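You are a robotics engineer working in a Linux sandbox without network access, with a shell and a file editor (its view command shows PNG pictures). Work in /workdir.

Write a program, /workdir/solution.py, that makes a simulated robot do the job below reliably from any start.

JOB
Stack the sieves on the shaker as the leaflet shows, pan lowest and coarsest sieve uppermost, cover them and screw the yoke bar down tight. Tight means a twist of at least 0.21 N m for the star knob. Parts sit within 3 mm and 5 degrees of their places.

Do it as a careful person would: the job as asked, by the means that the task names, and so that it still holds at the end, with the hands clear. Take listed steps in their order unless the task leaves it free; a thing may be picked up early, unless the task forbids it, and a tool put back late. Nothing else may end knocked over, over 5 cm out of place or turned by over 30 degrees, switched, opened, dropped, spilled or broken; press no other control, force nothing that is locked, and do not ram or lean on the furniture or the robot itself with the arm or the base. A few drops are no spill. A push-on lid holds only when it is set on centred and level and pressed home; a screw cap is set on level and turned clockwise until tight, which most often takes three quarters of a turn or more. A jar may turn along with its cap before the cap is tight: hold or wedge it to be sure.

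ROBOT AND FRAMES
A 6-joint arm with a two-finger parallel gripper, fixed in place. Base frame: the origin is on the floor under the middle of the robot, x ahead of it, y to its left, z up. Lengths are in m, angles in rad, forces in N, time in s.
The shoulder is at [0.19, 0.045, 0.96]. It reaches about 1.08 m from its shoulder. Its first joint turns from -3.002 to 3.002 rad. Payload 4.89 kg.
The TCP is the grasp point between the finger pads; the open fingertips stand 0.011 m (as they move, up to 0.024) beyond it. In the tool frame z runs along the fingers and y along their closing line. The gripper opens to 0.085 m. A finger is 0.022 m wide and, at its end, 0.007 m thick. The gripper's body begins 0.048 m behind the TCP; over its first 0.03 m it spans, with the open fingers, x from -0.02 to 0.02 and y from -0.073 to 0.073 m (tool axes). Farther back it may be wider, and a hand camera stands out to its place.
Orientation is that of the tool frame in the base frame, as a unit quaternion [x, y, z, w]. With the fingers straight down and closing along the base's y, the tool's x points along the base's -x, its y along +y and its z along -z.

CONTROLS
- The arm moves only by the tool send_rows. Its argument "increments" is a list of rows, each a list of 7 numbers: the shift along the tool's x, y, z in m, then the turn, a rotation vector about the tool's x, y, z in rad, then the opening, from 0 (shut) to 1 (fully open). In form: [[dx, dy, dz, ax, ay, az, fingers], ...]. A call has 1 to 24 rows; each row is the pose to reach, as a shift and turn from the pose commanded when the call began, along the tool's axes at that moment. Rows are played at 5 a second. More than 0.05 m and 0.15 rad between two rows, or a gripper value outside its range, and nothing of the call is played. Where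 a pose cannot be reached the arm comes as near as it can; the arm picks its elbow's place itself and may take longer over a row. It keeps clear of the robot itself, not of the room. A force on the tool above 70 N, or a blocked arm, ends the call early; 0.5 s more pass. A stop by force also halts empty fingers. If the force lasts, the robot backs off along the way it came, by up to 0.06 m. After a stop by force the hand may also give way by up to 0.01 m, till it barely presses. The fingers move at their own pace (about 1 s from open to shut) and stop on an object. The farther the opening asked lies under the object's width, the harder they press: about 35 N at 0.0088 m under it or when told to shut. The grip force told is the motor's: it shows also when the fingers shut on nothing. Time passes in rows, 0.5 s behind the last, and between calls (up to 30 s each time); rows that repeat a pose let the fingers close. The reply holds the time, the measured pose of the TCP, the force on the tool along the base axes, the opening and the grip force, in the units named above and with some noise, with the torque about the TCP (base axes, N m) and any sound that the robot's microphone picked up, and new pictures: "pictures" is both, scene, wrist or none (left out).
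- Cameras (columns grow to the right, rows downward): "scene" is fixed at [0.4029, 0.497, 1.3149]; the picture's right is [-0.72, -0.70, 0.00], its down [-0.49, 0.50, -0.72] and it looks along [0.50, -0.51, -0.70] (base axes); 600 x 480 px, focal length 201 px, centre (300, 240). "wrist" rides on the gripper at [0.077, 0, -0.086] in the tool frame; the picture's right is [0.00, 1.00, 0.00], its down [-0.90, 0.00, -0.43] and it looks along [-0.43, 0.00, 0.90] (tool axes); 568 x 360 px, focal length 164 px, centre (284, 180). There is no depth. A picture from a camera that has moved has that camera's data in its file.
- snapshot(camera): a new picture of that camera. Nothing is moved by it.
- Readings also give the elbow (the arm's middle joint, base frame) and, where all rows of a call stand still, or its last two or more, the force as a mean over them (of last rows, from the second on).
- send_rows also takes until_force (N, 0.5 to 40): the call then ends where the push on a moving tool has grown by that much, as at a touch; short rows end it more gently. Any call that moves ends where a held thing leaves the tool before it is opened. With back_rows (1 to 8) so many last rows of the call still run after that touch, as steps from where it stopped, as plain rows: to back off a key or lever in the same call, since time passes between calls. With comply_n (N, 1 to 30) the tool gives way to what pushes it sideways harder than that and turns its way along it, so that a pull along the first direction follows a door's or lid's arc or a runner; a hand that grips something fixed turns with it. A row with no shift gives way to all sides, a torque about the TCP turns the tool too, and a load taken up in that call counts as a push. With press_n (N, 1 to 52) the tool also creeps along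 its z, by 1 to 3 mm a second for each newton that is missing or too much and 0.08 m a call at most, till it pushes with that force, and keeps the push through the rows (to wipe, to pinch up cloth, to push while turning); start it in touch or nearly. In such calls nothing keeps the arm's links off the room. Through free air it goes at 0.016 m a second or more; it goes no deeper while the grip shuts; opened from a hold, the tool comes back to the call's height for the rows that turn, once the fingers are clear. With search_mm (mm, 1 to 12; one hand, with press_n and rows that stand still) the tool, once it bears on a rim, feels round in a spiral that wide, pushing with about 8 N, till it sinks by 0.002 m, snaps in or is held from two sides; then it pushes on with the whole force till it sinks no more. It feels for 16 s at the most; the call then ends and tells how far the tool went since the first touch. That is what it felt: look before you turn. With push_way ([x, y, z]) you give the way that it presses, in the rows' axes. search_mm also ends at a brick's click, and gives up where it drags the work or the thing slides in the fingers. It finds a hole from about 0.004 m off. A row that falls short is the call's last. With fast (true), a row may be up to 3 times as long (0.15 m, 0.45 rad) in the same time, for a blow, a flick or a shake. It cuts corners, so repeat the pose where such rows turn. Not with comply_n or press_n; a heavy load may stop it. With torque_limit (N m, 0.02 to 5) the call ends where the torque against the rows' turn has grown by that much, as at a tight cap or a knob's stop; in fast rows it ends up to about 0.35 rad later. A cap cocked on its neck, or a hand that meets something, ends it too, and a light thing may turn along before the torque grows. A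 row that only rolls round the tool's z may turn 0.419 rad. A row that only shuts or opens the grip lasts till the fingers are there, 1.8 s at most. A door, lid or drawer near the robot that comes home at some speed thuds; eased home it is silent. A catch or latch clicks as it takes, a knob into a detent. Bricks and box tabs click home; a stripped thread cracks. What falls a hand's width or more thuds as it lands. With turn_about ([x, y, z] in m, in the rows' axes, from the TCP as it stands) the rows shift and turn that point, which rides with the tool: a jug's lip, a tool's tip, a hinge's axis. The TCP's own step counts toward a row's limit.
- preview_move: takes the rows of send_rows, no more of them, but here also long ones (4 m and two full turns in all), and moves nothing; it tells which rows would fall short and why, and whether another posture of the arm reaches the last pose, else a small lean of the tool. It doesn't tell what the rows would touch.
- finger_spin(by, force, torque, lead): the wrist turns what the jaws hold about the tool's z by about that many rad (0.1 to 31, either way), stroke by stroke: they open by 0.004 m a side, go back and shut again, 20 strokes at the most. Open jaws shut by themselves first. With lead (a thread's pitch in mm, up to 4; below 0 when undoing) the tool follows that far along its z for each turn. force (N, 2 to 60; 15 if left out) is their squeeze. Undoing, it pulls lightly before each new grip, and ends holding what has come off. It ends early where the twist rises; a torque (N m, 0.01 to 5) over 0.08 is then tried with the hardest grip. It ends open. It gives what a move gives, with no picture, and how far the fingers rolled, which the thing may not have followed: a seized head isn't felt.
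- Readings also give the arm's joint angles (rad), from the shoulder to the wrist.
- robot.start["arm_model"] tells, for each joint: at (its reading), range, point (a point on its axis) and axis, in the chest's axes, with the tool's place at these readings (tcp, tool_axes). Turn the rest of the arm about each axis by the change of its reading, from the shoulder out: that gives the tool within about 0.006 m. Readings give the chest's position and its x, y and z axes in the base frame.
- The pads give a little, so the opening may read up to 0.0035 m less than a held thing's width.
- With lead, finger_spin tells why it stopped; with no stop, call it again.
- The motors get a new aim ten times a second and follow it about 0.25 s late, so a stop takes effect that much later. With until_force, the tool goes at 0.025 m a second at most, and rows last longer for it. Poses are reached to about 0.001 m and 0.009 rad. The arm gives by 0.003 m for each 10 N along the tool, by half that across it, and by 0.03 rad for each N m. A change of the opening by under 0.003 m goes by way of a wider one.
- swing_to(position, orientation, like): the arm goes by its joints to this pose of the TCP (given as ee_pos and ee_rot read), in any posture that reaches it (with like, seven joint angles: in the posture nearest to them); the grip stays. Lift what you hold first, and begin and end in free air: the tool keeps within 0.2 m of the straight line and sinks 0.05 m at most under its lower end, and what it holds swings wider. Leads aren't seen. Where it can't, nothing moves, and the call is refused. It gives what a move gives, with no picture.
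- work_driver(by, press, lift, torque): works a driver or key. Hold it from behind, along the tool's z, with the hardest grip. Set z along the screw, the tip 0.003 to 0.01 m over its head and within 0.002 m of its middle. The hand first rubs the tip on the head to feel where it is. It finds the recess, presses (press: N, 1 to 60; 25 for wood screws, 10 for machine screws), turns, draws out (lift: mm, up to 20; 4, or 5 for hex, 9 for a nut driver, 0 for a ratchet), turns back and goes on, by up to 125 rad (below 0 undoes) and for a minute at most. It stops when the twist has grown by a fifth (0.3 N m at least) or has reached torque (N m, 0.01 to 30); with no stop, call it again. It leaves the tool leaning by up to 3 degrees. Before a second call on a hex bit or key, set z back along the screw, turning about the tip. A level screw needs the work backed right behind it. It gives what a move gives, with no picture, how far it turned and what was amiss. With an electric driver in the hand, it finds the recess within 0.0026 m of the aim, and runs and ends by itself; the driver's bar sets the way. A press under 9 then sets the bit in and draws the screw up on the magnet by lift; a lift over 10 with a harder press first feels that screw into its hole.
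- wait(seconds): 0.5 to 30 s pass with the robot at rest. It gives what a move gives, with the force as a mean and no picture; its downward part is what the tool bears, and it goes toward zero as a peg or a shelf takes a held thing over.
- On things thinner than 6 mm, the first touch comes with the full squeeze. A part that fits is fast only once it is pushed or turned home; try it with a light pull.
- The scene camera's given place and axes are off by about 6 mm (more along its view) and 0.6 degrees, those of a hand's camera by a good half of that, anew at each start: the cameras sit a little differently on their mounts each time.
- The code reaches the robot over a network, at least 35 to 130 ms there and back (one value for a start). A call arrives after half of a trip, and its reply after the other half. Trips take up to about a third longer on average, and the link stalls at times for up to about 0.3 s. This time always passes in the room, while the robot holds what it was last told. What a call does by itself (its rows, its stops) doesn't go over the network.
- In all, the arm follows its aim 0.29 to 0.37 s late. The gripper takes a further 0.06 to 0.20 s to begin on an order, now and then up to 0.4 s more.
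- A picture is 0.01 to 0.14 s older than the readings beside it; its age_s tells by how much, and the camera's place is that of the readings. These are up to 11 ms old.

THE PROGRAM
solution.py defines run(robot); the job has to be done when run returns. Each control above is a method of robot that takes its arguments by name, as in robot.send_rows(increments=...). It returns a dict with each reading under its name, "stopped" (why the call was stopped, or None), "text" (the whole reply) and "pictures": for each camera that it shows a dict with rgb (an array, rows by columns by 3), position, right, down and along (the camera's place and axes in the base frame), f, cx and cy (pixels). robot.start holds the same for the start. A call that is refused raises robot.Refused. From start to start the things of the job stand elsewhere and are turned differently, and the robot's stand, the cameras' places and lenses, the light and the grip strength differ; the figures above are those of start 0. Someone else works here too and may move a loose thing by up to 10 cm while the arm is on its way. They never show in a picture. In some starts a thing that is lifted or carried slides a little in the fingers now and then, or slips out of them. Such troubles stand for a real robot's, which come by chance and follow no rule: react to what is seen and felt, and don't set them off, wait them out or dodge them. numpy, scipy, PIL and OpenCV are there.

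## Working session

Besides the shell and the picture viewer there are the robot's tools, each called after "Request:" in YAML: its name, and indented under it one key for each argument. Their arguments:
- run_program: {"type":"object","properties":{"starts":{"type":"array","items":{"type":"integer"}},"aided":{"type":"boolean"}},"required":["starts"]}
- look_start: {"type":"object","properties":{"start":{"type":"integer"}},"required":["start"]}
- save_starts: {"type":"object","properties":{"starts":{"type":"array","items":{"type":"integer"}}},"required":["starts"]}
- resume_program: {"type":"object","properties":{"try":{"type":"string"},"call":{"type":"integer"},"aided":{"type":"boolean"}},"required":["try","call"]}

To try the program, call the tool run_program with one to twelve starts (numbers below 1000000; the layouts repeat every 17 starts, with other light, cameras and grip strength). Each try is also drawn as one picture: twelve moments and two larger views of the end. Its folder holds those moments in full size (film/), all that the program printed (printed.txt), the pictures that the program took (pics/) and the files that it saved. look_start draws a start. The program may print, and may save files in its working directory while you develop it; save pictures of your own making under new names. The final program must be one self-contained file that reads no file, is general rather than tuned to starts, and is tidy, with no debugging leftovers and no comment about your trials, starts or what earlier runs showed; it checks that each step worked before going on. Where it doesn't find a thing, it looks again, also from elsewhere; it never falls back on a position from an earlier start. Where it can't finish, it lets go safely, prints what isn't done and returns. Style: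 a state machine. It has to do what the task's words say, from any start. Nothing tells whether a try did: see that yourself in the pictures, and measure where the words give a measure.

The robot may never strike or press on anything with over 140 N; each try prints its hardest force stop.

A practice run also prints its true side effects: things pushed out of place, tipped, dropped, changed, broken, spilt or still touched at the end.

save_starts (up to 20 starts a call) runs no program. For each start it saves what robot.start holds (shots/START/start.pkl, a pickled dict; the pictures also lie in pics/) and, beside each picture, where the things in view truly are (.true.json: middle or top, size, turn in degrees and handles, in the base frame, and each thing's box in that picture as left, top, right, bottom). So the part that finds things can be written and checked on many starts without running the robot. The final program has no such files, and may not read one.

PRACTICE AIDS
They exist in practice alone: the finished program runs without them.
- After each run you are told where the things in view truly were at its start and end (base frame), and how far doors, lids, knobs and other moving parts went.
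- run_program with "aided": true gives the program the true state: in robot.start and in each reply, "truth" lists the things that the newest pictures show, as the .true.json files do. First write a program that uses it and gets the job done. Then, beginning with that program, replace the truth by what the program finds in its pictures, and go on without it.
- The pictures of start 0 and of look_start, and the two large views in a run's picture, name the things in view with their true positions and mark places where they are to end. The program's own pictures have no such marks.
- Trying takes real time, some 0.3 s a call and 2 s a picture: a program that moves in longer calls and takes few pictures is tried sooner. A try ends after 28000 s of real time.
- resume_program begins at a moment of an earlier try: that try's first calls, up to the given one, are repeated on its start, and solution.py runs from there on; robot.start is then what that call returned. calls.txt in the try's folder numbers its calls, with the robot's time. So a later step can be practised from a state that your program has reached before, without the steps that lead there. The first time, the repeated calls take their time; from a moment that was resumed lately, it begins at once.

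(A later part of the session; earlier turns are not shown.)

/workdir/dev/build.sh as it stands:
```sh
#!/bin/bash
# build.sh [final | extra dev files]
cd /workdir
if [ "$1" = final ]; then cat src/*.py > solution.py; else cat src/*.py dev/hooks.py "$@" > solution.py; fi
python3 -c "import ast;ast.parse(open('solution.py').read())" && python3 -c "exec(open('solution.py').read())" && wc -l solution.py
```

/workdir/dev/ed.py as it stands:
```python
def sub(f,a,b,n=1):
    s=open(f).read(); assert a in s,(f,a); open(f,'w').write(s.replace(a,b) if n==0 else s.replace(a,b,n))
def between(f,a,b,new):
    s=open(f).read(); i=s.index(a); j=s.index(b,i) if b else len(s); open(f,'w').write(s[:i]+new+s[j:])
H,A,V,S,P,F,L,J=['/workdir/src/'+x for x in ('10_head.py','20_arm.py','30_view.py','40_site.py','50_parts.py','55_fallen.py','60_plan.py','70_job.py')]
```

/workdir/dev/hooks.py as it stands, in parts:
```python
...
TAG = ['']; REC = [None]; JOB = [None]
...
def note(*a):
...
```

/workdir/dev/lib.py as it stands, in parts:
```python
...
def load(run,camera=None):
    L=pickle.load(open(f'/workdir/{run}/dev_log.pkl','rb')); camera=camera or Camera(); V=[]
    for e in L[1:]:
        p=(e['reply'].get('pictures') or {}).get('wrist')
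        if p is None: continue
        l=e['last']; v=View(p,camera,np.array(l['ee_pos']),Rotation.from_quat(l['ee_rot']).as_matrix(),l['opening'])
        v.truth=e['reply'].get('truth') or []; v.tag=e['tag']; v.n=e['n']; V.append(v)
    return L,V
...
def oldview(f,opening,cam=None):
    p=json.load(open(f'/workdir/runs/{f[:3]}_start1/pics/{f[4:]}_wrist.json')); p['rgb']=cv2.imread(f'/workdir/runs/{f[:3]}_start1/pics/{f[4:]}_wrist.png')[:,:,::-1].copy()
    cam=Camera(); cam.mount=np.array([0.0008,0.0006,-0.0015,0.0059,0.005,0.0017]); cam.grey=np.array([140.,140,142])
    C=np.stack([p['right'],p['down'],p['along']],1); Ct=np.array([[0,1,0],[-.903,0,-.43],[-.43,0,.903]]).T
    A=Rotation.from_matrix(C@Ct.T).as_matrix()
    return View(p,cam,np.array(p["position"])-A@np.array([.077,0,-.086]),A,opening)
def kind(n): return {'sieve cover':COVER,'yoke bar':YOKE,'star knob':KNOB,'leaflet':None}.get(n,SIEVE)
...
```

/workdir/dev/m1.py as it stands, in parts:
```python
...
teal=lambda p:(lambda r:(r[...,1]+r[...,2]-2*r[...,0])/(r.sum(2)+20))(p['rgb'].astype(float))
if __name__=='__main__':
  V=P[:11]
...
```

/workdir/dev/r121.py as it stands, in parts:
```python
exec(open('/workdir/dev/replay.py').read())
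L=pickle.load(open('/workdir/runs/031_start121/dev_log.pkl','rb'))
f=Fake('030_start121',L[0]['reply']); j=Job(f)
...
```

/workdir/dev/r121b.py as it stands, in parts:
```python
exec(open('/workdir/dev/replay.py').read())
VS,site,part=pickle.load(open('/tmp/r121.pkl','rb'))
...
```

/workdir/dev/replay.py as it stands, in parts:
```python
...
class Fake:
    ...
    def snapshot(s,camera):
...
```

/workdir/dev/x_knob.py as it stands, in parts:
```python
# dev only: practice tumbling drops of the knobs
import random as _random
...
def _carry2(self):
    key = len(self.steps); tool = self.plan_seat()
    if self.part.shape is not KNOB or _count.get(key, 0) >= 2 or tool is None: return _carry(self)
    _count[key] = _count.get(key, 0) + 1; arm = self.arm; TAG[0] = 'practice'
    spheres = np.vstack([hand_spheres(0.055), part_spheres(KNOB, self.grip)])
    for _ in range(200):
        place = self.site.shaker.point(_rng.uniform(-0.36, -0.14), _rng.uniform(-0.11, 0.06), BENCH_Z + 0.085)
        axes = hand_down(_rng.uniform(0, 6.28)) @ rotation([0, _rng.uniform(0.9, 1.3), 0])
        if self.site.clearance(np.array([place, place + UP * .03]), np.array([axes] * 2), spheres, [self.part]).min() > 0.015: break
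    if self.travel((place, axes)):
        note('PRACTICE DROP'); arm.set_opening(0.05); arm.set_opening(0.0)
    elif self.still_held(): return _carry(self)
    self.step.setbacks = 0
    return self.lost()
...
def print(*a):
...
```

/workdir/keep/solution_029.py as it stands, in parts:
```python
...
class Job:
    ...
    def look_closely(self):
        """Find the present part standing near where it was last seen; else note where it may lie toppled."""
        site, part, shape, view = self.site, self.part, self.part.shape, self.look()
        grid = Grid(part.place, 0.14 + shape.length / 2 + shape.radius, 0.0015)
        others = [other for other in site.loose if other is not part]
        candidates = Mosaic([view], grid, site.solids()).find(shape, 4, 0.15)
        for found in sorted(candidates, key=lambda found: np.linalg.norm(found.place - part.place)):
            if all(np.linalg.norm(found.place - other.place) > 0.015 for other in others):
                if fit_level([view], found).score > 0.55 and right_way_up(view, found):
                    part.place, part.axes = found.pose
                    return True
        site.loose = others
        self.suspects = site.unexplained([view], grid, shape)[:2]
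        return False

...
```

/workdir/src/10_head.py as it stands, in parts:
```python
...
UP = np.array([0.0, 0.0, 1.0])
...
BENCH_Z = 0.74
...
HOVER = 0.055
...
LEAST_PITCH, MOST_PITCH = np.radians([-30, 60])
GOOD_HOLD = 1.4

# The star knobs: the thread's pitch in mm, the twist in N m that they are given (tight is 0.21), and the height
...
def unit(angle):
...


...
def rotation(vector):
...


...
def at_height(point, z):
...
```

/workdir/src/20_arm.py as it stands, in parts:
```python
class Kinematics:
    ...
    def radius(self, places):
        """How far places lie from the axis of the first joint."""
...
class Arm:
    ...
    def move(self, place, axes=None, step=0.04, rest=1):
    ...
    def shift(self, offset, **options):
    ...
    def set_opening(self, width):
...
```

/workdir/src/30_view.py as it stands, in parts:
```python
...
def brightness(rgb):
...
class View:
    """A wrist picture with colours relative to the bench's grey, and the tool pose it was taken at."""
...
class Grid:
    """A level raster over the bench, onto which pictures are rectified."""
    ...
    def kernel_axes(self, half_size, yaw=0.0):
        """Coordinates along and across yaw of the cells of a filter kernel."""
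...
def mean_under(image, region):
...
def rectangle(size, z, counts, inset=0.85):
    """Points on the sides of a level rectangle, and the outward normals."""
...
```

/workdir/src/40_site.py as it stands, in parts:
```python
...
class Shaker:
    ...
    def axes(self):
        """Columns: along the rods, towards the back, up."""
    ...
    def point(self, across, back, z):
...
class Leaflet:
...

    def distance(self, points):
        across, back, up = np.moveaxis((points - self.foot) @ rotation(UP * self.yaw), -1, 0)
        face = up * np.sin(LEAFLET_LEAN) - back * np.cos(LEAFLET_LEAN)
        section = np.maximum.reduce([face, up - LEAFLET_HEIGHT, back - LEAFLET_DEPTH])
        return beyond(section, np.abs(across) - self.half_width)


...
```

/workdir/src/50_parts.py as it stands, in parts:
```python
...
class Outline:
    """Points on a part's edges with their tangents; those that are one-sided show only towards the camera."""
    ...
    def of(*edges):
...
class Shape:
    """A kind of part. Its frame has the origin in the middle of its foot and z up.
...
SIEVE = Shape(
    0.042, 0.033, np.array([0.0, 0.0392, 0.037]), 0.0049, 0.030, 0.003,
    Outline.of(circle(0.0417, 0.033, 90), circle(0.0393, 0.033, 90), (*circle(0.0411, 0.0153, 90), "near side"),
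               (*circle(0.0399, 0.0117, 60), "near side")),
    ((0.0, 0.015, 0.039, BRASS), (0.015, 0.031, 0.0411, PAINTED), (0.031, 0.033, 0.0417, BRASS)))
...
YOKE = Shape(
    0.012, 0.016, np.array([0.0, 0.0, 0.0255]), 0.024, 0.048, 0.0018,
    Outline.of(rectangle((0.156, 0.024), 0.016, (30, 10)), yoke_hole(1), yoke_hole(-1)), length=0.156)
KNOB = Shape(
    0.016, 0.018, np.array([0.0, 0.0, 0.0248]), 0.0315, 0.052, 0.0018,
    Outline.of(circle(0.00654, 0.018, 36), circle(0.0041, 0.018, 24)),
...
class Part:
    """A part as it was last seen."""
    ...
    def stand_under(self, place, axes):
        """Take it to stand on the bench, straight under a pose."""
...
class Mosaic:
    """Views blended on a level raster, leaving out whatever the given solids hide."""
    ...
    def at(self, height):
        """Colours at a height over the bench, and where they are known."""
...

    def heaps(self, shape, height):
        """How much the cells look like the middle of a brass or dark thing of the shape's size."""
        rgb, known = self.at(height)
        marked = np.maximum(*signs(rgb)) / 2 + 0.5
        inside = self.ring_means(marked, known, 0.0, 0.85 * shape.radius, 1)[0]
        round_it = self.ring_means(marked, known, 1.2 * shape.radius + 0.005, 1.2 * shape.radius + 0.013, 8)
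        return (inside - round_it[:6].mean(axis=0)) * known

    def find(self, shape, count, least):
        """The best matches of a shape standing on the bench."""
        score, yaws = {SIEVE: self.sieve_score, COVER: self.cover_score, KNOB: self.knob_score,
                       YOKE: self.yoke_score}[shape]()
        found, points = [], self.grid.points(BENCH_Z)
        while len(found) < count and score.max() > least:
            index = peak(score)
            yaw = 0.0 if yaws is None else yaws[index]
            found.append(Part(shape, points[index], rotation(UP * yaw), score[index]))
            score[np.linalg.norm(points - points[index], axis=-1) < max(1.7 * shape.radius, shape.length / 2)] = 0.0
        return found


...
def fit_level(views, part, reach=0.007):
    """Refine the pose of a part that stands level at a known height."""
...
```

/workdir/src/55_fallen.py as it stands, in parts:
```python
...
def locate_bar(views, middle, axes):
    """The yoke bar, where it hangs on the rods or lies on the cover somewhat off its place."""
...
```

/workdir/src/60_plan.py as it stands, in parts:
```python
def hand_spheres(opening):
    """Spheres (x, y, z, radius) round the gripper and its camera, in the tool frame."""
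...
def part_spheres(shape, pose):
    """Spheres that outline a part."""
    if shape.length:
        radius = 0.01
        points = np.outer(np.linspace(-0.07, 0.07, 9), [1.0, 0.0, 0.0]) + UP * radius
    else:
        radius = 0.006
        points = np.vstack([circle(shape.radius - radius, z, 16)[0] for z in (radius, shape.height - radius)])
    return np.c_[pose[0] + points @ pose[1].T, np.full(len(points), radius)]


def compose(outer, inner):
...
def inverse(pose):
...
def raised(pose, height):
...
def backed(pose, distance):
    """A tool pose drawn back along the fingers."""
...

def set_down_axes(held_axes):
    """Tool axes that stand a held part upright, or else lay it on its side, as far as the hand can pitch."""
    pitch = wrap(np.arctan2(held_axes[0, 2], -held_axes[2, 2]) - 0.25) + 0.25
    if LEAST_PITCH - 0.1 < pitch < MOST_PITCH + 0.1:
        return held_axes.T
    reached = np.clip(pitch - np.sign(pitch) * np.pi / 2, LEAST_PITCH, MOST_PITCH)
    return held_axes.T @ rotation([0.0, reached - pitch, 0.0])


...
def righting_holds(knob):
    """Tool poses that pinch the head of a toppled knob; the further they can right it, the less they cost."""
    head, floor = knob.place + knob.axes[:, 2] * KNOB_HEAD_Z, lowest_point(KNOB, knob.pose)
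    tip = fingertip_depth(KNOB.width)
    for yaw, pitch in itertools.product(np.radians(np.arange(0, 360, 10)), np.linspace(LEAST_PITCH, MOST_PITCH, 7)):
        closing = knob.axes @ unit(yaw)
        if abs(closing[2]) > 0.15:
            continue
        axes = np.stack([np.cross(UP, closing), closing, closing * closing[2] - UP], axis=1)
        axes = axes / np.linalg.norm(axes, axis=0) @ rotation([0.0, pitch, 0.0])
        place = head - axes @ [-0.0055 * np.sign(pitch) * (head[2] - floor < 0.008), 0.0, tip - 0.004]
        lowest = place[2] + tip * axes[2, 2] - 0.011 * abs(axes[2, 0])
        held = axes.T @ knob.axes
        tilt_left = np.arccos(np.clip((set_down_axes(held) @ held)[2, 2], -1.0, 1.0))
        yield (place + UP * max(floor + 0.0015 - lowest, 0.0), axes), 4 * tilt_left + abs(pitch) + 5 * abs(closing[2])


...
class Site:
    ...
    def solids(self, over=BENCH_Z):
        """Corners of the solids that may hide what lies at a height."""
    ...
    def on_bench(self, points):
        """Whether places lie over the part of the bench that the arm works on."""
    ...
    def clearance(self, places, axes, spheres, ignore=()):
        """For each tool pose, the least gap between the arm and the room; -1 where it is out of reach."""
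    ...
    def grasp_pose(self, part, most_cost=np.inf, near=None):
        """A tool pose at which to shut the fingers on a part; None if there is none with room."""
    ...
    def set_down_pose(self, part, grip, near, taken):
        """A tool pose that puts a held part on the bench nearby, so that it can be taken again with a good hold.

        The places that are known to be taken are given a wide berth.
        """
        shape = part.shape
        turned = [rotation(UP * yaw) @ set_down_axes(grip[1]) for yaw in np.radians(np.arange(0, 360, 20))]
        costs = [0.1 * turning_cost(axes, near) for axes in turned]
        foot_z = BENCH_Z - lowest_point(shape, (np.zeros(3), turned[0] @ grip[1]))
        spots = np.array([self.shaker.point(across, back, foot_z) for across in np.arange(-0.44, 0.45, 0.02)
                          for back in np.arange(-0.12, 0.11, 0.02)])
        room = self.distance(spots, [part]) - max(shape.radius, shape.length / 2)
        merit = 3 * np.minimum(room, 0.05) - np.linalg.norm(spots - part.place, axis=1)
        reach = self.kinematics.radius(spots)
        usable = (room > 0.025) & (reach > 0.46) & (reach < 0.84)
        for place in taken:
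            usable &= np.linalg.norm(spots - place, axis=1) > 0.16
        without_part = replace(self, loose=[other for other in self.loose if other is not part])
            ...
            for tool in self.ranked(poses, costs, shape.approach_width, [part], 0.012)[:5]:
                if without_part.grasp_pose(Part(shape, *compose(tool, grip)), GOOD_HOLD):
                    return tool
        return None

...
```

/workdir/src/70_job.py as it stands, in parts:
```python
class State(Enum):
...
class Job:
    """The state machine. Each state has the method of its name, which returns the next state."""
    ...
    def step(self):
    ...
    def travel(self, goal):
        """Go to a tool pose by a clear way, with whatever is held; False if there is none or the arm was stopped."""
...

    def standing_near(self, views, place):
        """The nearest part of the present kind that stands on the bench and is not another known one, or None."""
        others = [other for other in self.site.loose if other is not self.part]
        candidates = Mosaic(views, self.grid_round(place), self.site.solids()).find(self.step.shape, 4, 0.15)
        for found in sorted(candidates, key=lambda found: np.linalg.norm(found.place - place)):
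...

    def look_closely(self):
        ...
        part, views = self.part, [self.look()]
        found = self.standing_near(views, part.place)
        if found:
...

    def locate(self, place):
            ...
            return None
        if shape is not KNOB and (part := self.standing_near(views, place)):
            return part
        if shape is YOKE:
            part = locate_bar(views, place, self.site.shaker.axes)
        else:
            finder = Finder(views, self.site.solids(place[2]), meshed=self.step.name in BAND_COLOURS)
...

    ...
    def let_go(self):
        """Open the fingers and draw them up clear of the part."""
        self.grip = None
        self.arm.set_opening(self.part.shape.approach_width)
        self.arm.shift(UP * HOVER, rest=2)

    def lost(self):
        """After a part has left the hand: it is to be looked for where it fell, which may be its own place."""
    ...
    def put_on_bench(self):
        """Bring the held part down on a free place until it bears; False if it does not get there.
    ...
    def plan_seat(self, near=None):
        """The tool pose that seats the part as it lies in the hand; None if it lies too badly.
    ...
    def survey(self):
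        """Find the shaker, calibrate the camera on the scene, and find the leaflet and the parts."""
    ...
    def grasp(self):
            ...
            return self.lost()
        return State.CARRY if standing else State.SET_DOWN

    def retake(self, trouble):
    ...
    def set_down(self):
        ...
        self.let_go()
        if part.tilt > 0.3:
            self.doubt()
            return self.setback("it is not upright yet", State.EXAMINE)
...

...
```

View /tmp/a.png

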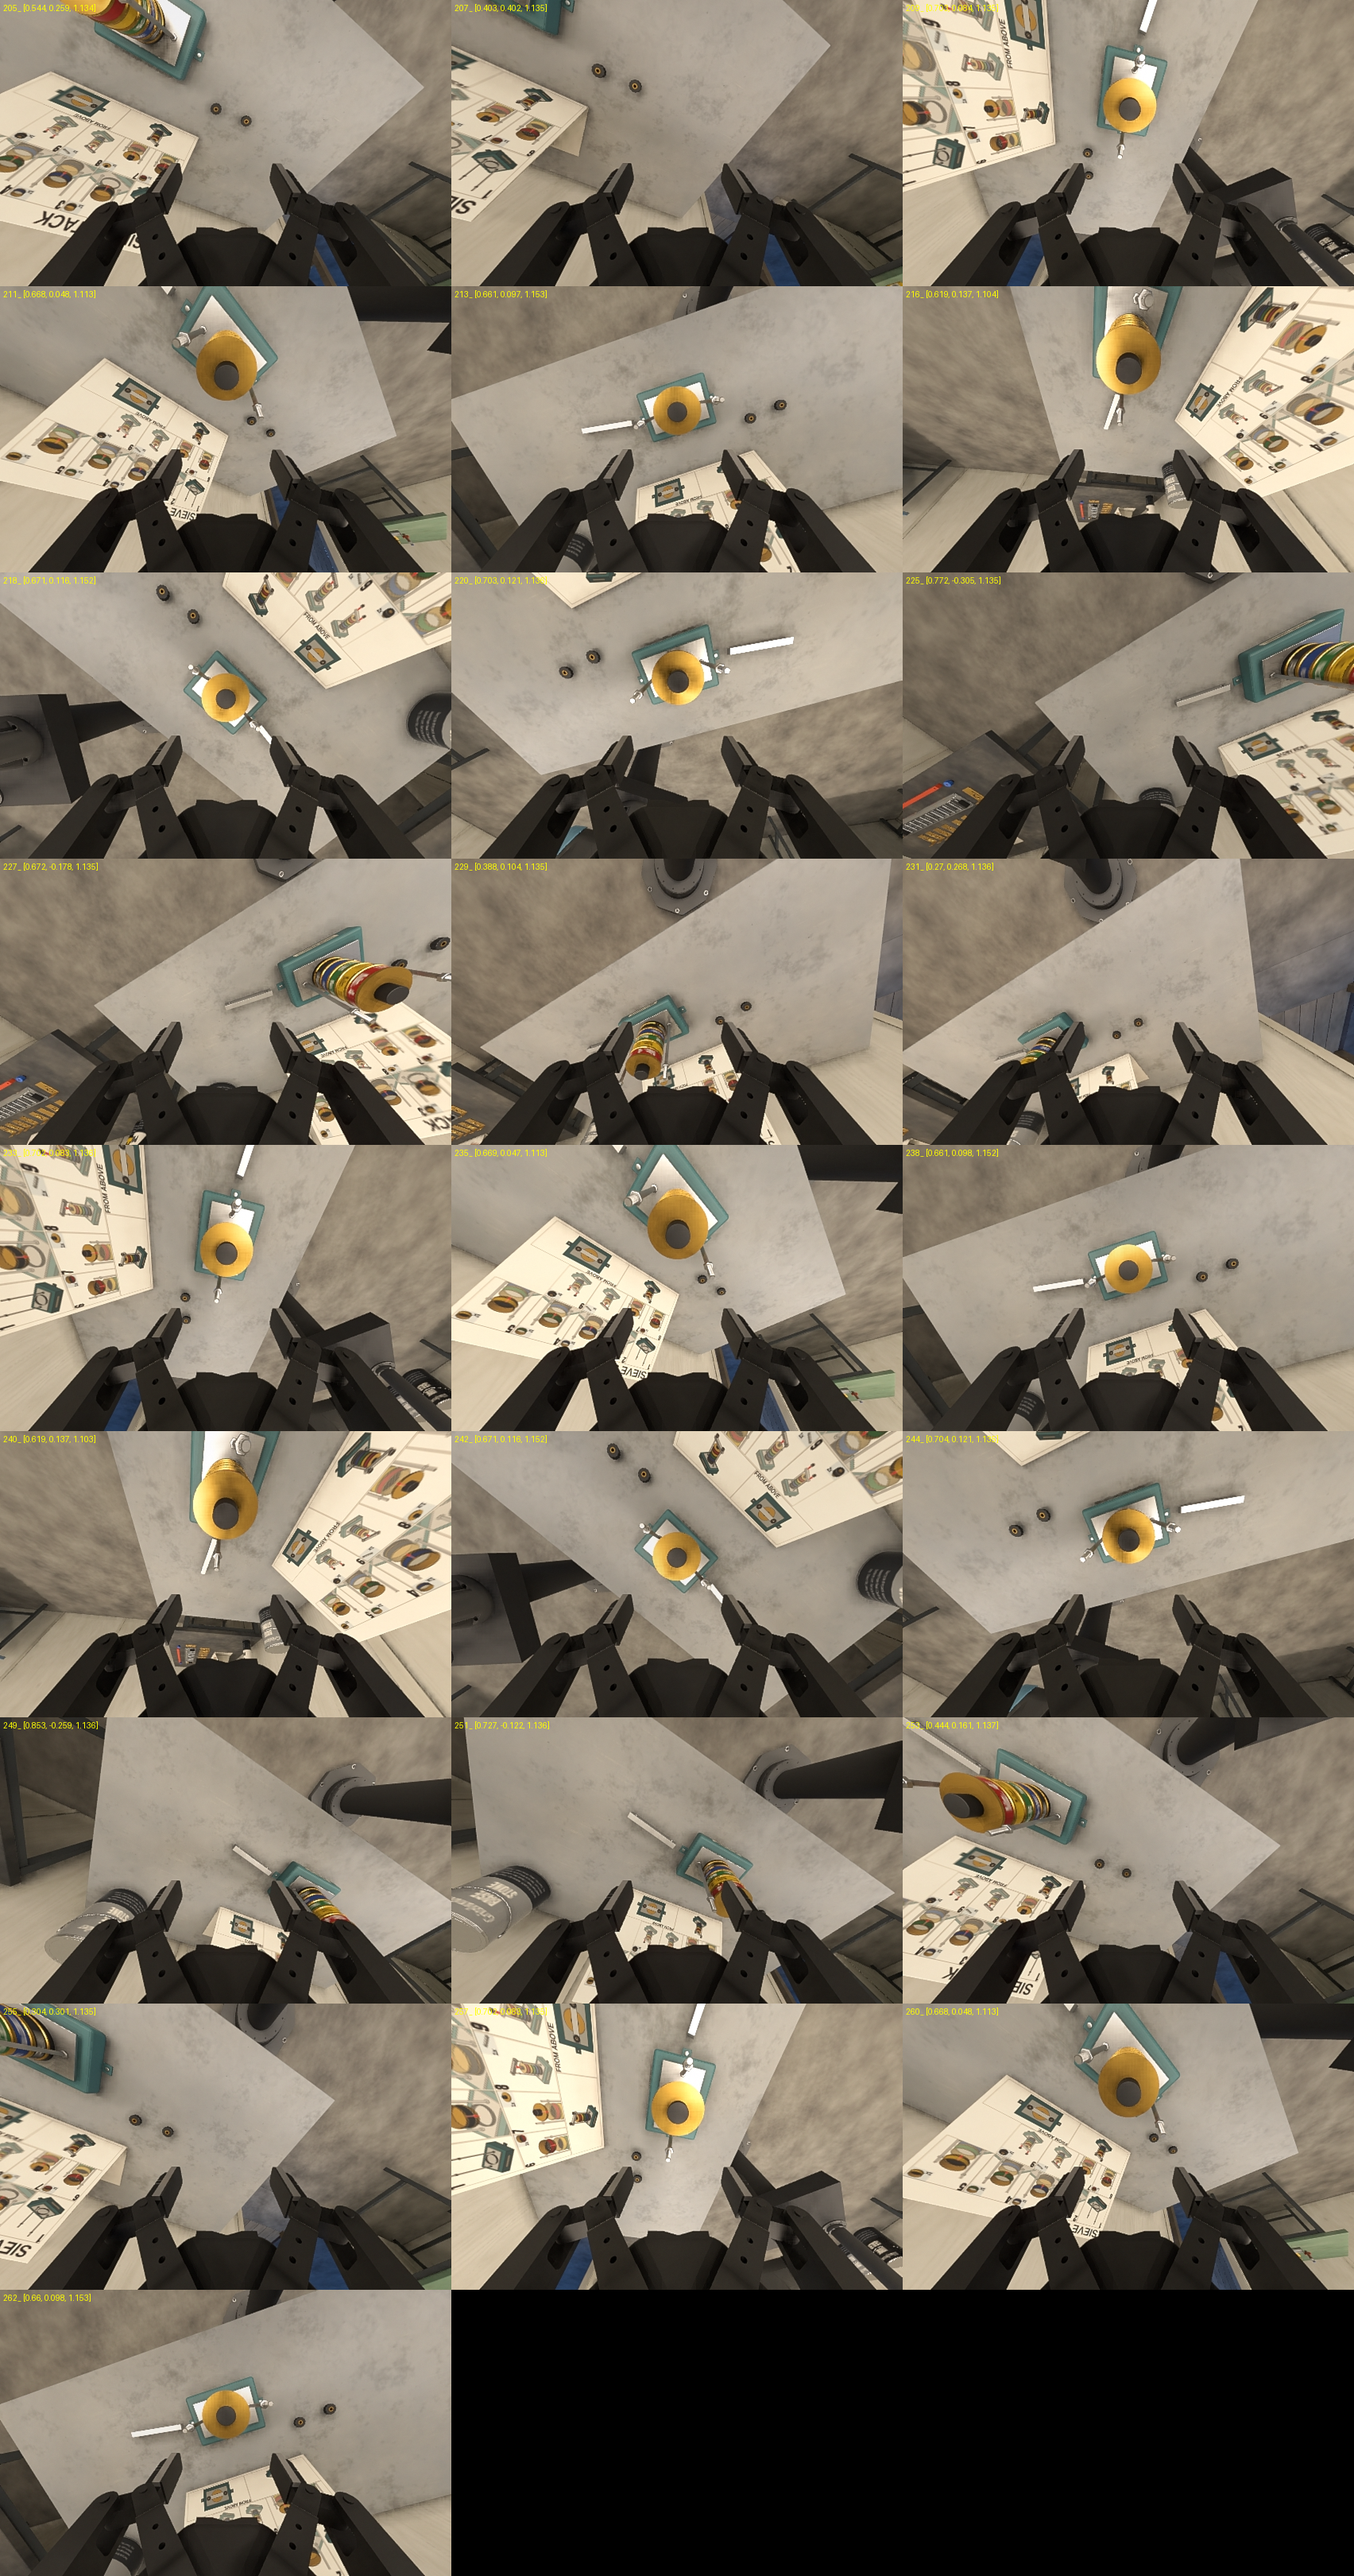

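```bash
cd /workdir && python3 - <<'E'
exec(open('/workdir/dev/ed.py').read())
sub(P,'''KNOB = Shape(
''','''EDGEWISE_YOKE = Shape(
    0.008, 0.024, np.array([0.0, 0.0, 0.0395]), 0.016, 0.026, 0.0,
    Outline.of(rectangle((0.156, 0.016), 0.024, (30, 10))), length=0.156)
KNOB = Shape(
''')
sub(P,'''    def heaps(self, shape, height):
''','''    def edgewise_score(self):
        """The yoke on its narrow side shows no holes, only a plain strip with an edge all round it."""
        rgb, known = self.at(EDGEWISE_YOKE.height)
        steps = [np.diff(np.log(brightness(rgb) + 0.1), axis=axis, prepend=0) for axis in (1, 0)]
        known = cv2.erode(known.astype(np.uint8), np.ones((3, 3), np.uint8))
        best, yaws = np.zeros(known.shape), np.zeros(known.shape)
        for yaw in np.radians(np.arange(0, 180, 2)):
            along, across = self.grid.kernel_axes(0.085, yaw)
            long_edges, ends = (np.clip(np.abs(steps[0] * x + steps[1] * y) / 0.06, 0.0, 1.0) * known
                                for x, y, _ in (unit(yaw + np.pi / 2), unit(yaw)))
            strip = np.abs(along) < 0.075
            sides = np.minimum(*(mean_under(long_edges, strip & (np.abs(across - side) < 0.002))
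                                 for side in (0.008, -0.008)))
            tips = mean_under(ends, (np.abs(np.abs(along) - 0.078) < 0.002) & (np.abs(across) < 0.007))
            score = (sides - mean_under(long_edges + ends, strip & (np.abs(across) < 0.004))) * (0.6 + 0.4 * tips)
            yaws[score > best] = yaw
            best = np.maximum(best, score)
        return best, yaws

    def heaps(self, shape, height):
''')
sub(P,'''                       YOKE: self.yoke_score}[shape]()''','''                       YOKE: self.yoke_score, EDGEWISE_YOKE: self.edgewise_score}[shape]()''')
sub(L,'''def set_down_axes(held_axes):
    """Tool axes that stand a held part upright, or else lay it on its side, as far as the hand can pitch."""
''','''def set_down_axes(shape, held_axes):
    """Tool axes that stand a held part upright, or else lay it on its side, as far as the hand can pitch.

    A yoke that is held edgewise is leant so far that it falls flat when it is let go.
    """
    if shape is EDGEWISE_YOKE:
        return rotation([TIPPING_ANGLE, 0.0, 0.0]) @ held_axes.T
''')
sub(L,'(set_down_axes(held) @ held)','(set_down_axes(KNOB, held) @ held)')
sub(L,'''        turned = [rotation(UP * yaw) @ set_down_axes(grip[1]) for yaw in np.radians(np.arange(0, 360, 20))]
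''','''        turned = [rotation(UP * yaw) @ set_down_axes(shape, grip[1]) for yaw in np.radians(np.arange(0, 360, 20))]
''')
sub(L,'''                if without_part.grasp_pose(Part(shape, *compose(tool, grip)), GOOD_HOLD):
''','''                if without_part.grasp_pose(Part(shape, *compose(tool, grip)).fallen_flat(), GOOD_HOLD):
''')
sub(P,'''    def distance(self, points):
        along, across, up''','''    def fallen_flat(self):
        """Take a yoke that was let go leaning on its edge to lie flat; other parts stay as they are."""
        if self.shape is EDGEWISE_YOKE:
            self.shape = YOKE
            self.stand_under(self.middle, self.axes)
        return self

    def distance(self, points):
        along, across, up''')
sub(L,'''        if shape.length:
            return []
        found = []
''','''        if shape.length:
            return [bar.middle for bar in Mosaic(views, grid, self.solids()).find(EDGEWISE_YOKE, 3, 0.2)
                    if self.on_bench(bar.place)]
        found = []
''')
sub(H,'''GOOD_HOLD = 1.4
''','''TIPPING_ANGLE = np.radians(43)
GOOD_HOLD = 1.4
''')
sub(J,'''    def standing_near(self, views, place):
        """The nearest part of the present kind that stands on the bench and is not another known one, or None."""''','''    def standing_near(self, views, place, shape):
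        """The nearest part of a shape that stands on the bench and is not another known one, or None."""''')
sub(J,'.find(self.step.shape, 4, 0.15)','.find(shape, 4, 0.15)')
sub(J,'found = self.standing_near(views, part.place)','found = self.standing_near(views, part.place, part.shape)')
sub(J,'''(part := self.standing_near(views, place)):''','''(part := self.standing_near(views, place, shape)):''')
sub(J,'''            part = locate_bar(views, place, self.site.shaker.axes)
''','''            part = self.standing_near(views, place, EDGEWISE_YOKE) or locate_bar(views, place, self.site.shaker.axes)
''')
sub(J,'''        """Open the fingers and draw them up clear of the part."""
        self.grip = None
        self.arm.set_opening(self.part.shape.approach_width)
        self.arm.shift(UP * HOVER, rest=2)
''','''        """Open the fingers and draw them clear of the part: upwards, or lengthwise if it leans on one of them."""
        arm, shape = self.arm, self.part.shape
        self.grip = None
        arm.set_opening(shape.approach_width)
        arm.shift(HOVER * (-arm.aim_axes[:, 2] if shape is EDGEWISE_YOKE else UP), rest=2)
''')
sub(J,'''        return State.CARRY if standing else State.SET_DOWN
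''','''        return State.CARRY if standing and shape is not EDGEWISE_YOKE else State.SET_DOWN
''')
sub(J,'''        if part.tilt > 0.3:
''','''        if part.fallen_flat().tilt > 0.3:
''')
E
dev/build.sh; cat dev/lib.py | head -40
cat > dev/r241.py <<'E'
exec(open('/workdir/dev/replay.py').read())
import time
def mk(p,cam):
    A=np.stack([p['right'],p['down'],p['along']],1); C=np.array([[0,1,0],[-.9,0,-.43],[-.43,0,.9]],float).T
    T=Rotation.from_matrix(A@np.linalg.inv(C)).as_matrix(); v=View(p,cam,np.array(p['position'])-T@[.077,0,-.086],T,.085); v.n=p['n']; v.tag=''; return v
def survey_of(run):
    L=pickle.load(open('/workdir/runs/031_start121/dev_log.pkl','rb'))
    f=Fake(run,L[0]['reply']); j=Job(f); j.look=lambda: mk(f.snapshot('wrist')['pictures']['wrist'],j.camera); j.survey(); return j,f
if __name__=='__main__':
    j,f=survey_of('038_start241'); V={p['n']:mk(p,j.camera) for p in f.P}; print(sorted(V)[30:70])
    ns=sorted(V); s=j.site
    for i,z in enumerate([.794+.025*k for k in range(5)]): s.fitted.append(Part(SIEVE,at_height(s.shaker.centre,z),np.eye(3)))
    for grp,grid in [([n for n in ns if 200<=n<=220],None),([n for n in ns if 225<=n<=244],None),([n for n in ns if 249<=n<=268],None),([196],1),([188],1)]:
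        vs=[V[n] for n in grp]; vs=vs[:4]+vs[4:][::2]
        g=Grid(s.shaker.centre,.64,.002) if grid is None else Grid(np.array([.8,-.03,0]),.23,.0015)
        t=time.time(); fs=Mosaic(vs,g,s.solids()).find(EDGEWISE_YOKE,3,0.05)
        print(grp,round(time.time()-t,1),[(p.place[:2].round(3).tolist(),round(np.degrees(np.arctan2(p.axes[1,0],p.axes[0,0]))),round(p.score,2),round(fit_level(vs,p).score,2)) for p in fs])
E
python3 dev/r241.py
python3 - <<'E'
import glob,json,os,numpy as np,cv2
out=[]
for f in sorted(glob.glob('/workdir/runs/038_start237/pics/*_wrist.json'),key=lambda f:int(os.path.basename(f).split('_')[0])):
    p=json.load(open(f)); d=np.array(p['position'])-[.962,-.166,.756]
    if np.linalg.norm(d[:2])<.13: out.append((f,np.round(p['position'],3)))
print(len(out)); 
ims=[]
for f,pos in out[:6]:
    im=cv2.imread(f[:-4]+'png'); cv2.putText(im,os.path.basename(f)[:4]+str(pos),(3,14),0,.45,(0,255,255)); ims.append(im)
print([(os.path.basename(f)[:4],p[2]) for f,p in out])
cv2.imwrite('/tmp/b.png',np.vstack([np.hstack(ims[:3]),np.hstack(ims[3:6])]))
E
```

```text
2099 solution.py
import sys,glob,pickle,os,time
import numpy as np
np.set_printoptions(precision=4,suppress=True,linewidth=170)
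exec(compile(''.join(open(f).read() for f in sorted(glob.glob('/workdir/src/*.py'))),'src','exec'),globals())
def load(run,camera=None):
    L=pickle.load(open(f'/workdir/{run}/dev_log.pkl','rb')); camera=camera or Camera(); V=[]
    for e in L[1:]:
        p=(e['reply'].get('pictures') or {}).get('wrist')
        if p is None: continue
        l=e['last']; v=View(p,camera,np.array(l['ee_pos']),Rotation.from_quat(l['ee_rot']).as_matrix(),l['opening'])
        v.truth=e['reply'].get('truth') or []; v.tag=e['tag']; v.n=e['n']; V.append(v)
    return L,V
def alltruth(V):
    T={}
    for v in V:
        for t in v.truth: T[(t['name'],round(t['centre'][0],2),round(t['centre'][1],2))]=t
    return list(T.values())
def tile(ims,cols,path='/workdir/viz/a.png'):
    H=max(i.shape[0] for i in ims);W=max(i.shape[1] for i in ims)
    ims=[cv2.copyMakeBorder(np.ascontiguousarray(i),0,H-i.shape[0],0,W-i.shape[1],0) for i in ims]
    while len(ims)%cols: ims.append(ims[0]*0)
    cv2.imwrite(path,np.vstack([np.hstack(ims[i:i+cols]) for i in range(0,len(ims),cols)])[...,::-1])
SURVEYS=['runs/010_start16']+sorted(r[9:] for r in glob.glob('/workdir/runs/011_*'))
def loadcal(run):
    c=pickle.load(open('/workdir/dev/cal.pkl','rb'))[run]
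    cam=Camera(); cam.mount=c[0]; L,V=load(run,cam)
    cam.grey=bench_grey(V,Shaker(*c[1:3])); [v.refresh() for v in V]
    return L,V,Shaker(*c[1:3]),Leaflet(*c[3:6])
def u8(x,s=130): return np.clip(x*s,0,255).astype(np.uint8)
import json
def oldview(f,opening,cam=None):
    p=json.load(open(f'/workdir/runs/{f[:3]}_start1/pics/{f[4:]}_wrist.json')); p['rgb']=cv2.imread(f'/workdir/runs/{f[:3]}_start1/pics/{f[4:]}_wrist.png')[:,:,::-1].copy()
    cam=Camera(); cam.mount=np.array([0.0008,0.0006,-0.0015,0.0059,0.005,0.0017]); cam.grey=np.array([140.,140,142])
    C=np.stack([p['right'],p['down'],p['along']],1); Ct=np.array([[0,1,0],[-.903,0,-.43],[-.43,0,.903]]).T
    A=Rotation.from_matrix(C@Ct.T).as_matrix()
    return View(p,cam,np.array(p["position"])-A@np.array([.077,0,-.086]),A,opening)
def kind(n): return {'sieve cover':COVER,'yoke bar':YOKE,'star knob':KNOB,'leaflet':None}.get(n,SIEVE)
def loadrun(run):
    L=pickle.load(open(f'/workdir/{run}/dev_log.pkl','rb')); cam=Camera(); V=[]
    last=[e for e in L if e.get('state')][-1]['state']; cam.mount=last['mount']; cam.grey=last['grey']
[142, 147, 151, 159, 163, 167, 172, 179, 184, 188, 196, 200, 203, 205, 207, 209, 211, 213, 216, 218, 220, 225, 227, 229, 231, 233, 235, 238, 240, 242, 244, 249, 251, 253, 255, 257, 260, 262, 264, 266]
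[200, 203, 205, 207, 209, 211, 213, 216, 218, 220] 9.4 [([0.819, -0.06], 126, np.float64(0.81), np.float64(0.99)), ([0.301, -0.004], 16, np.float64(0.32), np.float64(0.25)), ([1.161, -0.346], 44, np.float64(0.26), np.float64(0.38))]
[225, 227, 229, 231, 233, 235, 238, 240, 242, 244] 8.8 [([0.819, -0.06], 126, np.float64(0.72), np.float64(0.92)), ([1.211, -0.3], 44, np.float64(0.25), np.float64(0.27)), ([0.311, 0.696], 46, np.float64(0.22), np.float64(0.24))]
[249, 251, 253, 255, 257, 260, 262, 264, 266, 268] 11.0 [([0.819, -0.06], 126, np.float64(0.72), np.float64(0.98)), ([0.297, -0.006], 16, np.float64(0.26), np.float64(0.18)), ([0.867, -0.122], 128, np.float64(0.17), np.float64(0.5))]
[196] 3.0 [([0.82, -0.06], 126, np.float64(0.27), np.float64(0.78)), ([0.772, 0.003], 128, np.float64(0.06), np.float64(0.54))]
[188] 2.9 [([0.814, 0.162], 122, np.float64(0.06), np.float64(0.26))]
3
[('459_', np.float64(1.128)), ('763_', np.float64(1.128)), ('1009', np.float64(1.128))]Traceback (most recent call last):
  File "<stdin>", line 11, in <module>
    return _nx.concatenate(arrs, 1, dtype=dtype, casting=casting)
           ~~~~~~~~~~~~~~~^^^^^^^^^^^^^^^^^^^^^^^^^^^^^^^^^^^^^^^
ValueError: need at least one array to concatenate
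```

View /tmp/b.png

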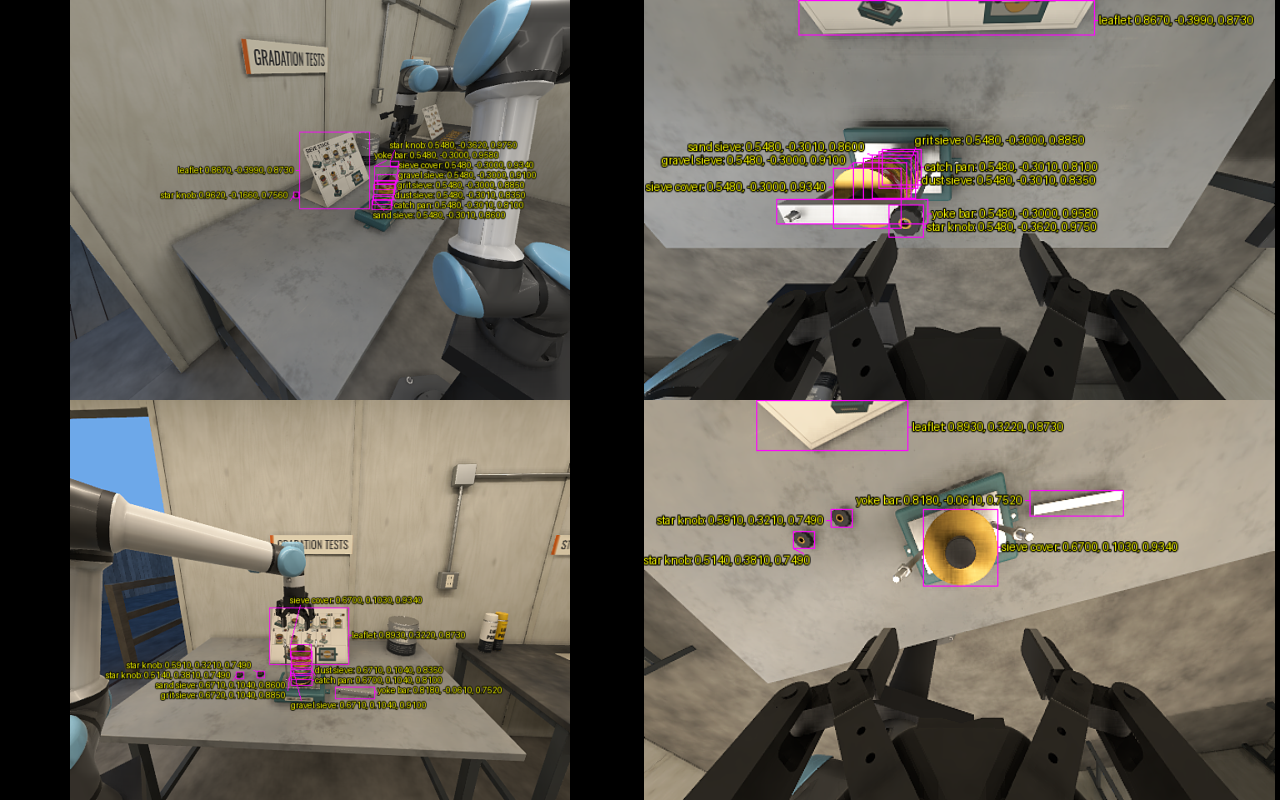

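```bash
cd /workdir && cat > dev/x_edge.py <<'E'
# dev only: the yoke is left on its narrow side, twice
import random as _random
_rng = _random.Random(_time.time()); _count = [0]
_adj = Job.adjust
def _adj2(self):
    r = _adj(self); self.steps = self.steps[6:7]; self.others = [p for p in self.site.loose if p.shape is not YOKE]; return r
Job.adjust = _adj2
_stock = Job.take_stock
def _stock2(self, views):
    _stock(self, views); self.site.loose += getattr(self, 'others', [])
Job.take_stock = _stock2
_carry = Job.carry
def _carry2(self):
    if self.plan_seat() is None: return _carry(self)
    _count[0] += 1; arm = self.arm; TAG[0] = 'practice'
    if _count[0] > 2:
        print('HELD FLAT AGAIN'); self.put_on_bench(); self.let_go(); return State.FINISH
    spheres = np.vstack([hand_spheres(0.045), part_spheres(YOKE, self.grip)])
    for _ in range(600):
        foot = self.site.shaker.point(_rng.choice([-1, 1]) * _rng.uniform(0.15, 0.36), _rng.uniform(-0.11, 0.08), BENCH_Z + 0.036)
        pose = compose((foot, rotation(UP * _rng.uniform(0, 6.28)) @ rotation([1.13, 0, 0])), inverse(self.grip))
        ps = [pose, backed(pose, 0.05), raised(pose, 0.04)]
        if self.site.clearance(np.array([p[0] for p in ps]), np.array([p[1] for p in ps]), spheres, [self.part]).min() > 0.006 and self.site.distance(at_height(foot, BENCH_Z + .01), [self.part]) > 0.085 and 0.45 < arm.kinematics.radius(foot) < 0.85: break
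    else: print('NO PRACTICE PLACE'); self.put_on_bench(); self.let_go(); return State.FINISH
    if self.travel(raised(pose, 0.04)) and arm.move(*pose):
        note('PRACTICE DROP', foot); arm.set_opening(0.036); arm.move(*backed(pose, 0.05)); arm.set_opening(0.0)
    self.step.setbacks = 0
    return self.lost()
Job.carry = _carry2
E
dev/build.sh dev/x_edge.py
```

```text
2128 solution.py
```

Request:
run_program:
  starts: [44,45,46,47]
  aided: true

```text
start 44: the program ran to its end; ended at 184 s after 83 calls; force stops 0; side effects: none; picture: runs/039_start44/film.png
truly, at the start (base frame, m): catch pan middle [1.045, -0.116, 0.757], turned -109.0 degrees; dust sieve middle [0.675, 0.534, 0.757], turned -56.0 degrees; sand sieve middle [0.585, 0.064, 0.757], turned 9.0 degrees; grit sieve middle [0.457, 0.409, 0.757], turned -139.0 degrees; gravel sieve middle [0.768, -0.031, 0.757], turned 70.0 degrees; sieve cover middle [0.503, 0.259, 0.755], turned 91.0 degrees; yoke bar middle [0.943, 0.062, 0.748], turned 147.0 degrees; star knob middle [0.712, 0.368, 0.749], turned -21.0 degrees; star knob middle [0.537, 0.492, 0.749], turned 18.0 degrees
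truly, at the end (base frame, m): catch pan middle [1.045, -0.116, 0.757], turned -109.0 degrees; dust sieve middle [0.675, 0.534, 0.757], turned -56.0 degrees; sand sieve middle [0.585, 0.064, 0.757], turned 9.0 degrees; grit sieve middle [0.457, 0.409, 0.757], turned -139.0 degrees; gravel sieve middle [0.768, -0.031, 0.757], turned 70.0 degrees; sieve cover middle [0.503, 0.259, 0.755], turned 91.0 degrees; yoke bar middle [0.583, 0.366, 0.752], turned -2.0 degrees; star knob middle [0.712, 0.368, 0.749], turned -21.0 degrees; star knob middle [0.537, 0.492, 0.749], turned 18.0 degrees; leaflet middle [0.939, 0.371, 0.873], turned -53.0 degrees
yoke bar: it slipped out of the fingers
yoke bar: it slipped out of the fingers
yoke bar: it is not seen standing there
Cannot go on: list index out of range
Cannot go on: list index out of range
Cannot go on: list index out of range

start 45: the program ran to its end; ended at 318 s after 128 calls; force stops 0; side effects: none; picture: runs/039_start45/film.png
truly, at the start (base frame, m): catch pan middle [0.896, -0.215, 0.757], turned 89.0 degrees; dust sieve middle [0.586, 0.403, 0.757], turned 17.0 degrees; sand sieve middle [0.891, 0.147, 0.757], turned 24.0 degrees; grit sieve middle [0.371, 0.403, 0.757], turned -130.0 degrees; gravel sieve middle [0.59, 0.015, 0.757], turned -147.0 degrees; sieve cover middle [0.478, 0.297, 0.755], turned -120.0 degrees; yoke bar middle [0.866, -0.071, 0.748], turned -155.0 degrees; star knob middle [0.79, 0.291, 0.749], turned -160.0 degrees; star knob middle [0.487, 0.533, 0.749], turned -166.0 degrees
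truly, at the end (base frame, m): catch pan middle [0.896, -0.215, 0.757], turned 89.0 degrees; dust sieve middle [0.586, 0.403, 0.757], turned 17.0 degrees; sand sieve middle [0.891, 0.147, 0.757], turned 24.0 degrees; grit sieve middle [0.371, 0.403, 0.757], turned -130.0 degrees; gravel sieve middle [0.59, 0.015, 0.757], turned -147.0 degrees; sieve cover middle [0.478, 0.297, 0.755], turned -120.0 degrees; yoke bar middle [0.742, -0.042, 0.752], turned -48.0 degrees; leaflet middle [0.963, 0.341, 0.873], turned -43.0 degrees
yoke bar: it slipped out of the fingers
yoke bar: it is not seen standing there
yoke bar: it is not where it was
yoke bar: it slipped out of the fingers
yoke bar: it is not seen standing there
yoke bar: it is not where it was
Cannot go on: list index out of range
Cannot go on: list index out of range
Cannot go on: list index out of range

start 46: the program ran to its end; ended at 104 s after 42 calls; force stops 0; side effects: none; picture: runs/039_start46/film.png
truly, at the start (base frame, m): catch pan middle [0.849, -0.282, 0.757], turned -156.0 degrees; dust sieve middle [0.572, -0.019, 0.757], turned -74.0 degrees; sand sieve middle [0.872, -0.046, 0.757], turned -75.0 degrees; grit sieve middle [0.435, 0.402, 0.757], turned -30.0 degrees; gravel sieve middle [0.741, -0.154, 0.757], turned 133.0 degrees; sieve cover middle [0.413, 0.2, 0.755], turned 145.0 degrees; yoke bar middle [0.944, -0.176, 0.748], turned 174.0 degrees; star knob middle [0.499, 0.325, 0.749], turned 10.0 degrees; star knob middle [0.642, 0.303, 0.749], turned -175.0 degrees
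truly, at the end (base frame, m): catch pan middle [0.849, -0.282, 0.757], turned -156.0 degrees; dust sieve middle [0.572, -0.019, 0.757], turned -74.0 degrees; sand sieve middle [0.872, -0.046, 0.757], turned -75.0 degrees; grit sieve middle [0.435, 0.402, 0.757], turned -30.0 degrees; gravel sieve middle [0.741, -0.154, 0.757], turned 133.0 degrees; sieve cover middle [0.413, 0.2, 0.755], turned 145.0 degrees; yoke bar middle [0.936, -0.176, 0.748], turned 172.0 degrees; star knob middle [0.499, 0.325, 0.749], turned 10.0 degrees
NO PRACTICE PLACE

start 47: the program ran to its end; ended at 444 s after 181 calls; force stops 0; side effects: none; picture: runs/039_start47/film.png
truly, at the start (base frame, m): catch pan middle [0.76, -0.105, 0.757], turned 115.0 degrees; dust sieve middle [0.399, 0.374, 0.757], turned -161.0 degrees; sand sieve middle [0.624, -0.038, 0.757], turned 98.0 degrees; grit sieve middle [0.472, 0.535, 0.757], turned -35.0 degrees; gravel sieve middle [0.484, 0.007, 0.757], turned 165.0 degrees; sieve cover middle [0.266, 0.315, 0.755], turned 112.0 degrees; yoke bar middle [0.825, 0.043, 0.748], turned -32.0 degrees; star knob middle [0.27, 0.519, 0.749], turned 141.0 degrees; star knob middle [0.312, 0.468, 0.749], turned 125.0 degrees
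truly, at the end (base frame, m): catch pan middle [0.76, -0.105, 0.757], turned 115.0 degrees; dust sieve middle [0.399, 0.374, 0.757], turned -161.0 degrees; sand sieve middle [0.624, -0.038, 0.757], turned 98.0 degrees; grit sieve middle [0.472, 0.535, 0.757], turned -35.0 degrees; gravel sieve middle [0.484, 0.007, 0.757], turned 165.0 degrees; sieve cover middle [0.266, 0.315, 0.755], turned 112.0 degrees; yoke bar middle [0.755, 0.062, 0.748], turned -20.0 degrees; star knob middle [0.27, 0.519, 0.749], turned 141.0 degrees; star knob middle [0.312, 0.468, 0.749], turned 125.0 degrees; leaflet middle [0.779, 0.408, 0.873], turned -54.0 degrees
yoke bar: it slipped out of the fingers
yoke bar: it slipped out of the fingers
yoke bar: it is not seen standing there
yoke bar: it is not where it was
yoke bar: it slipped out of the fingers
yoke bar: it is not seen standing there
yoke bar: it is not where it was
yoke bar: it slipped out of the fingers
yoke bar: it is not seen standing there
yoke bar: it is not where it was
HELD FLAT AGAIN
```

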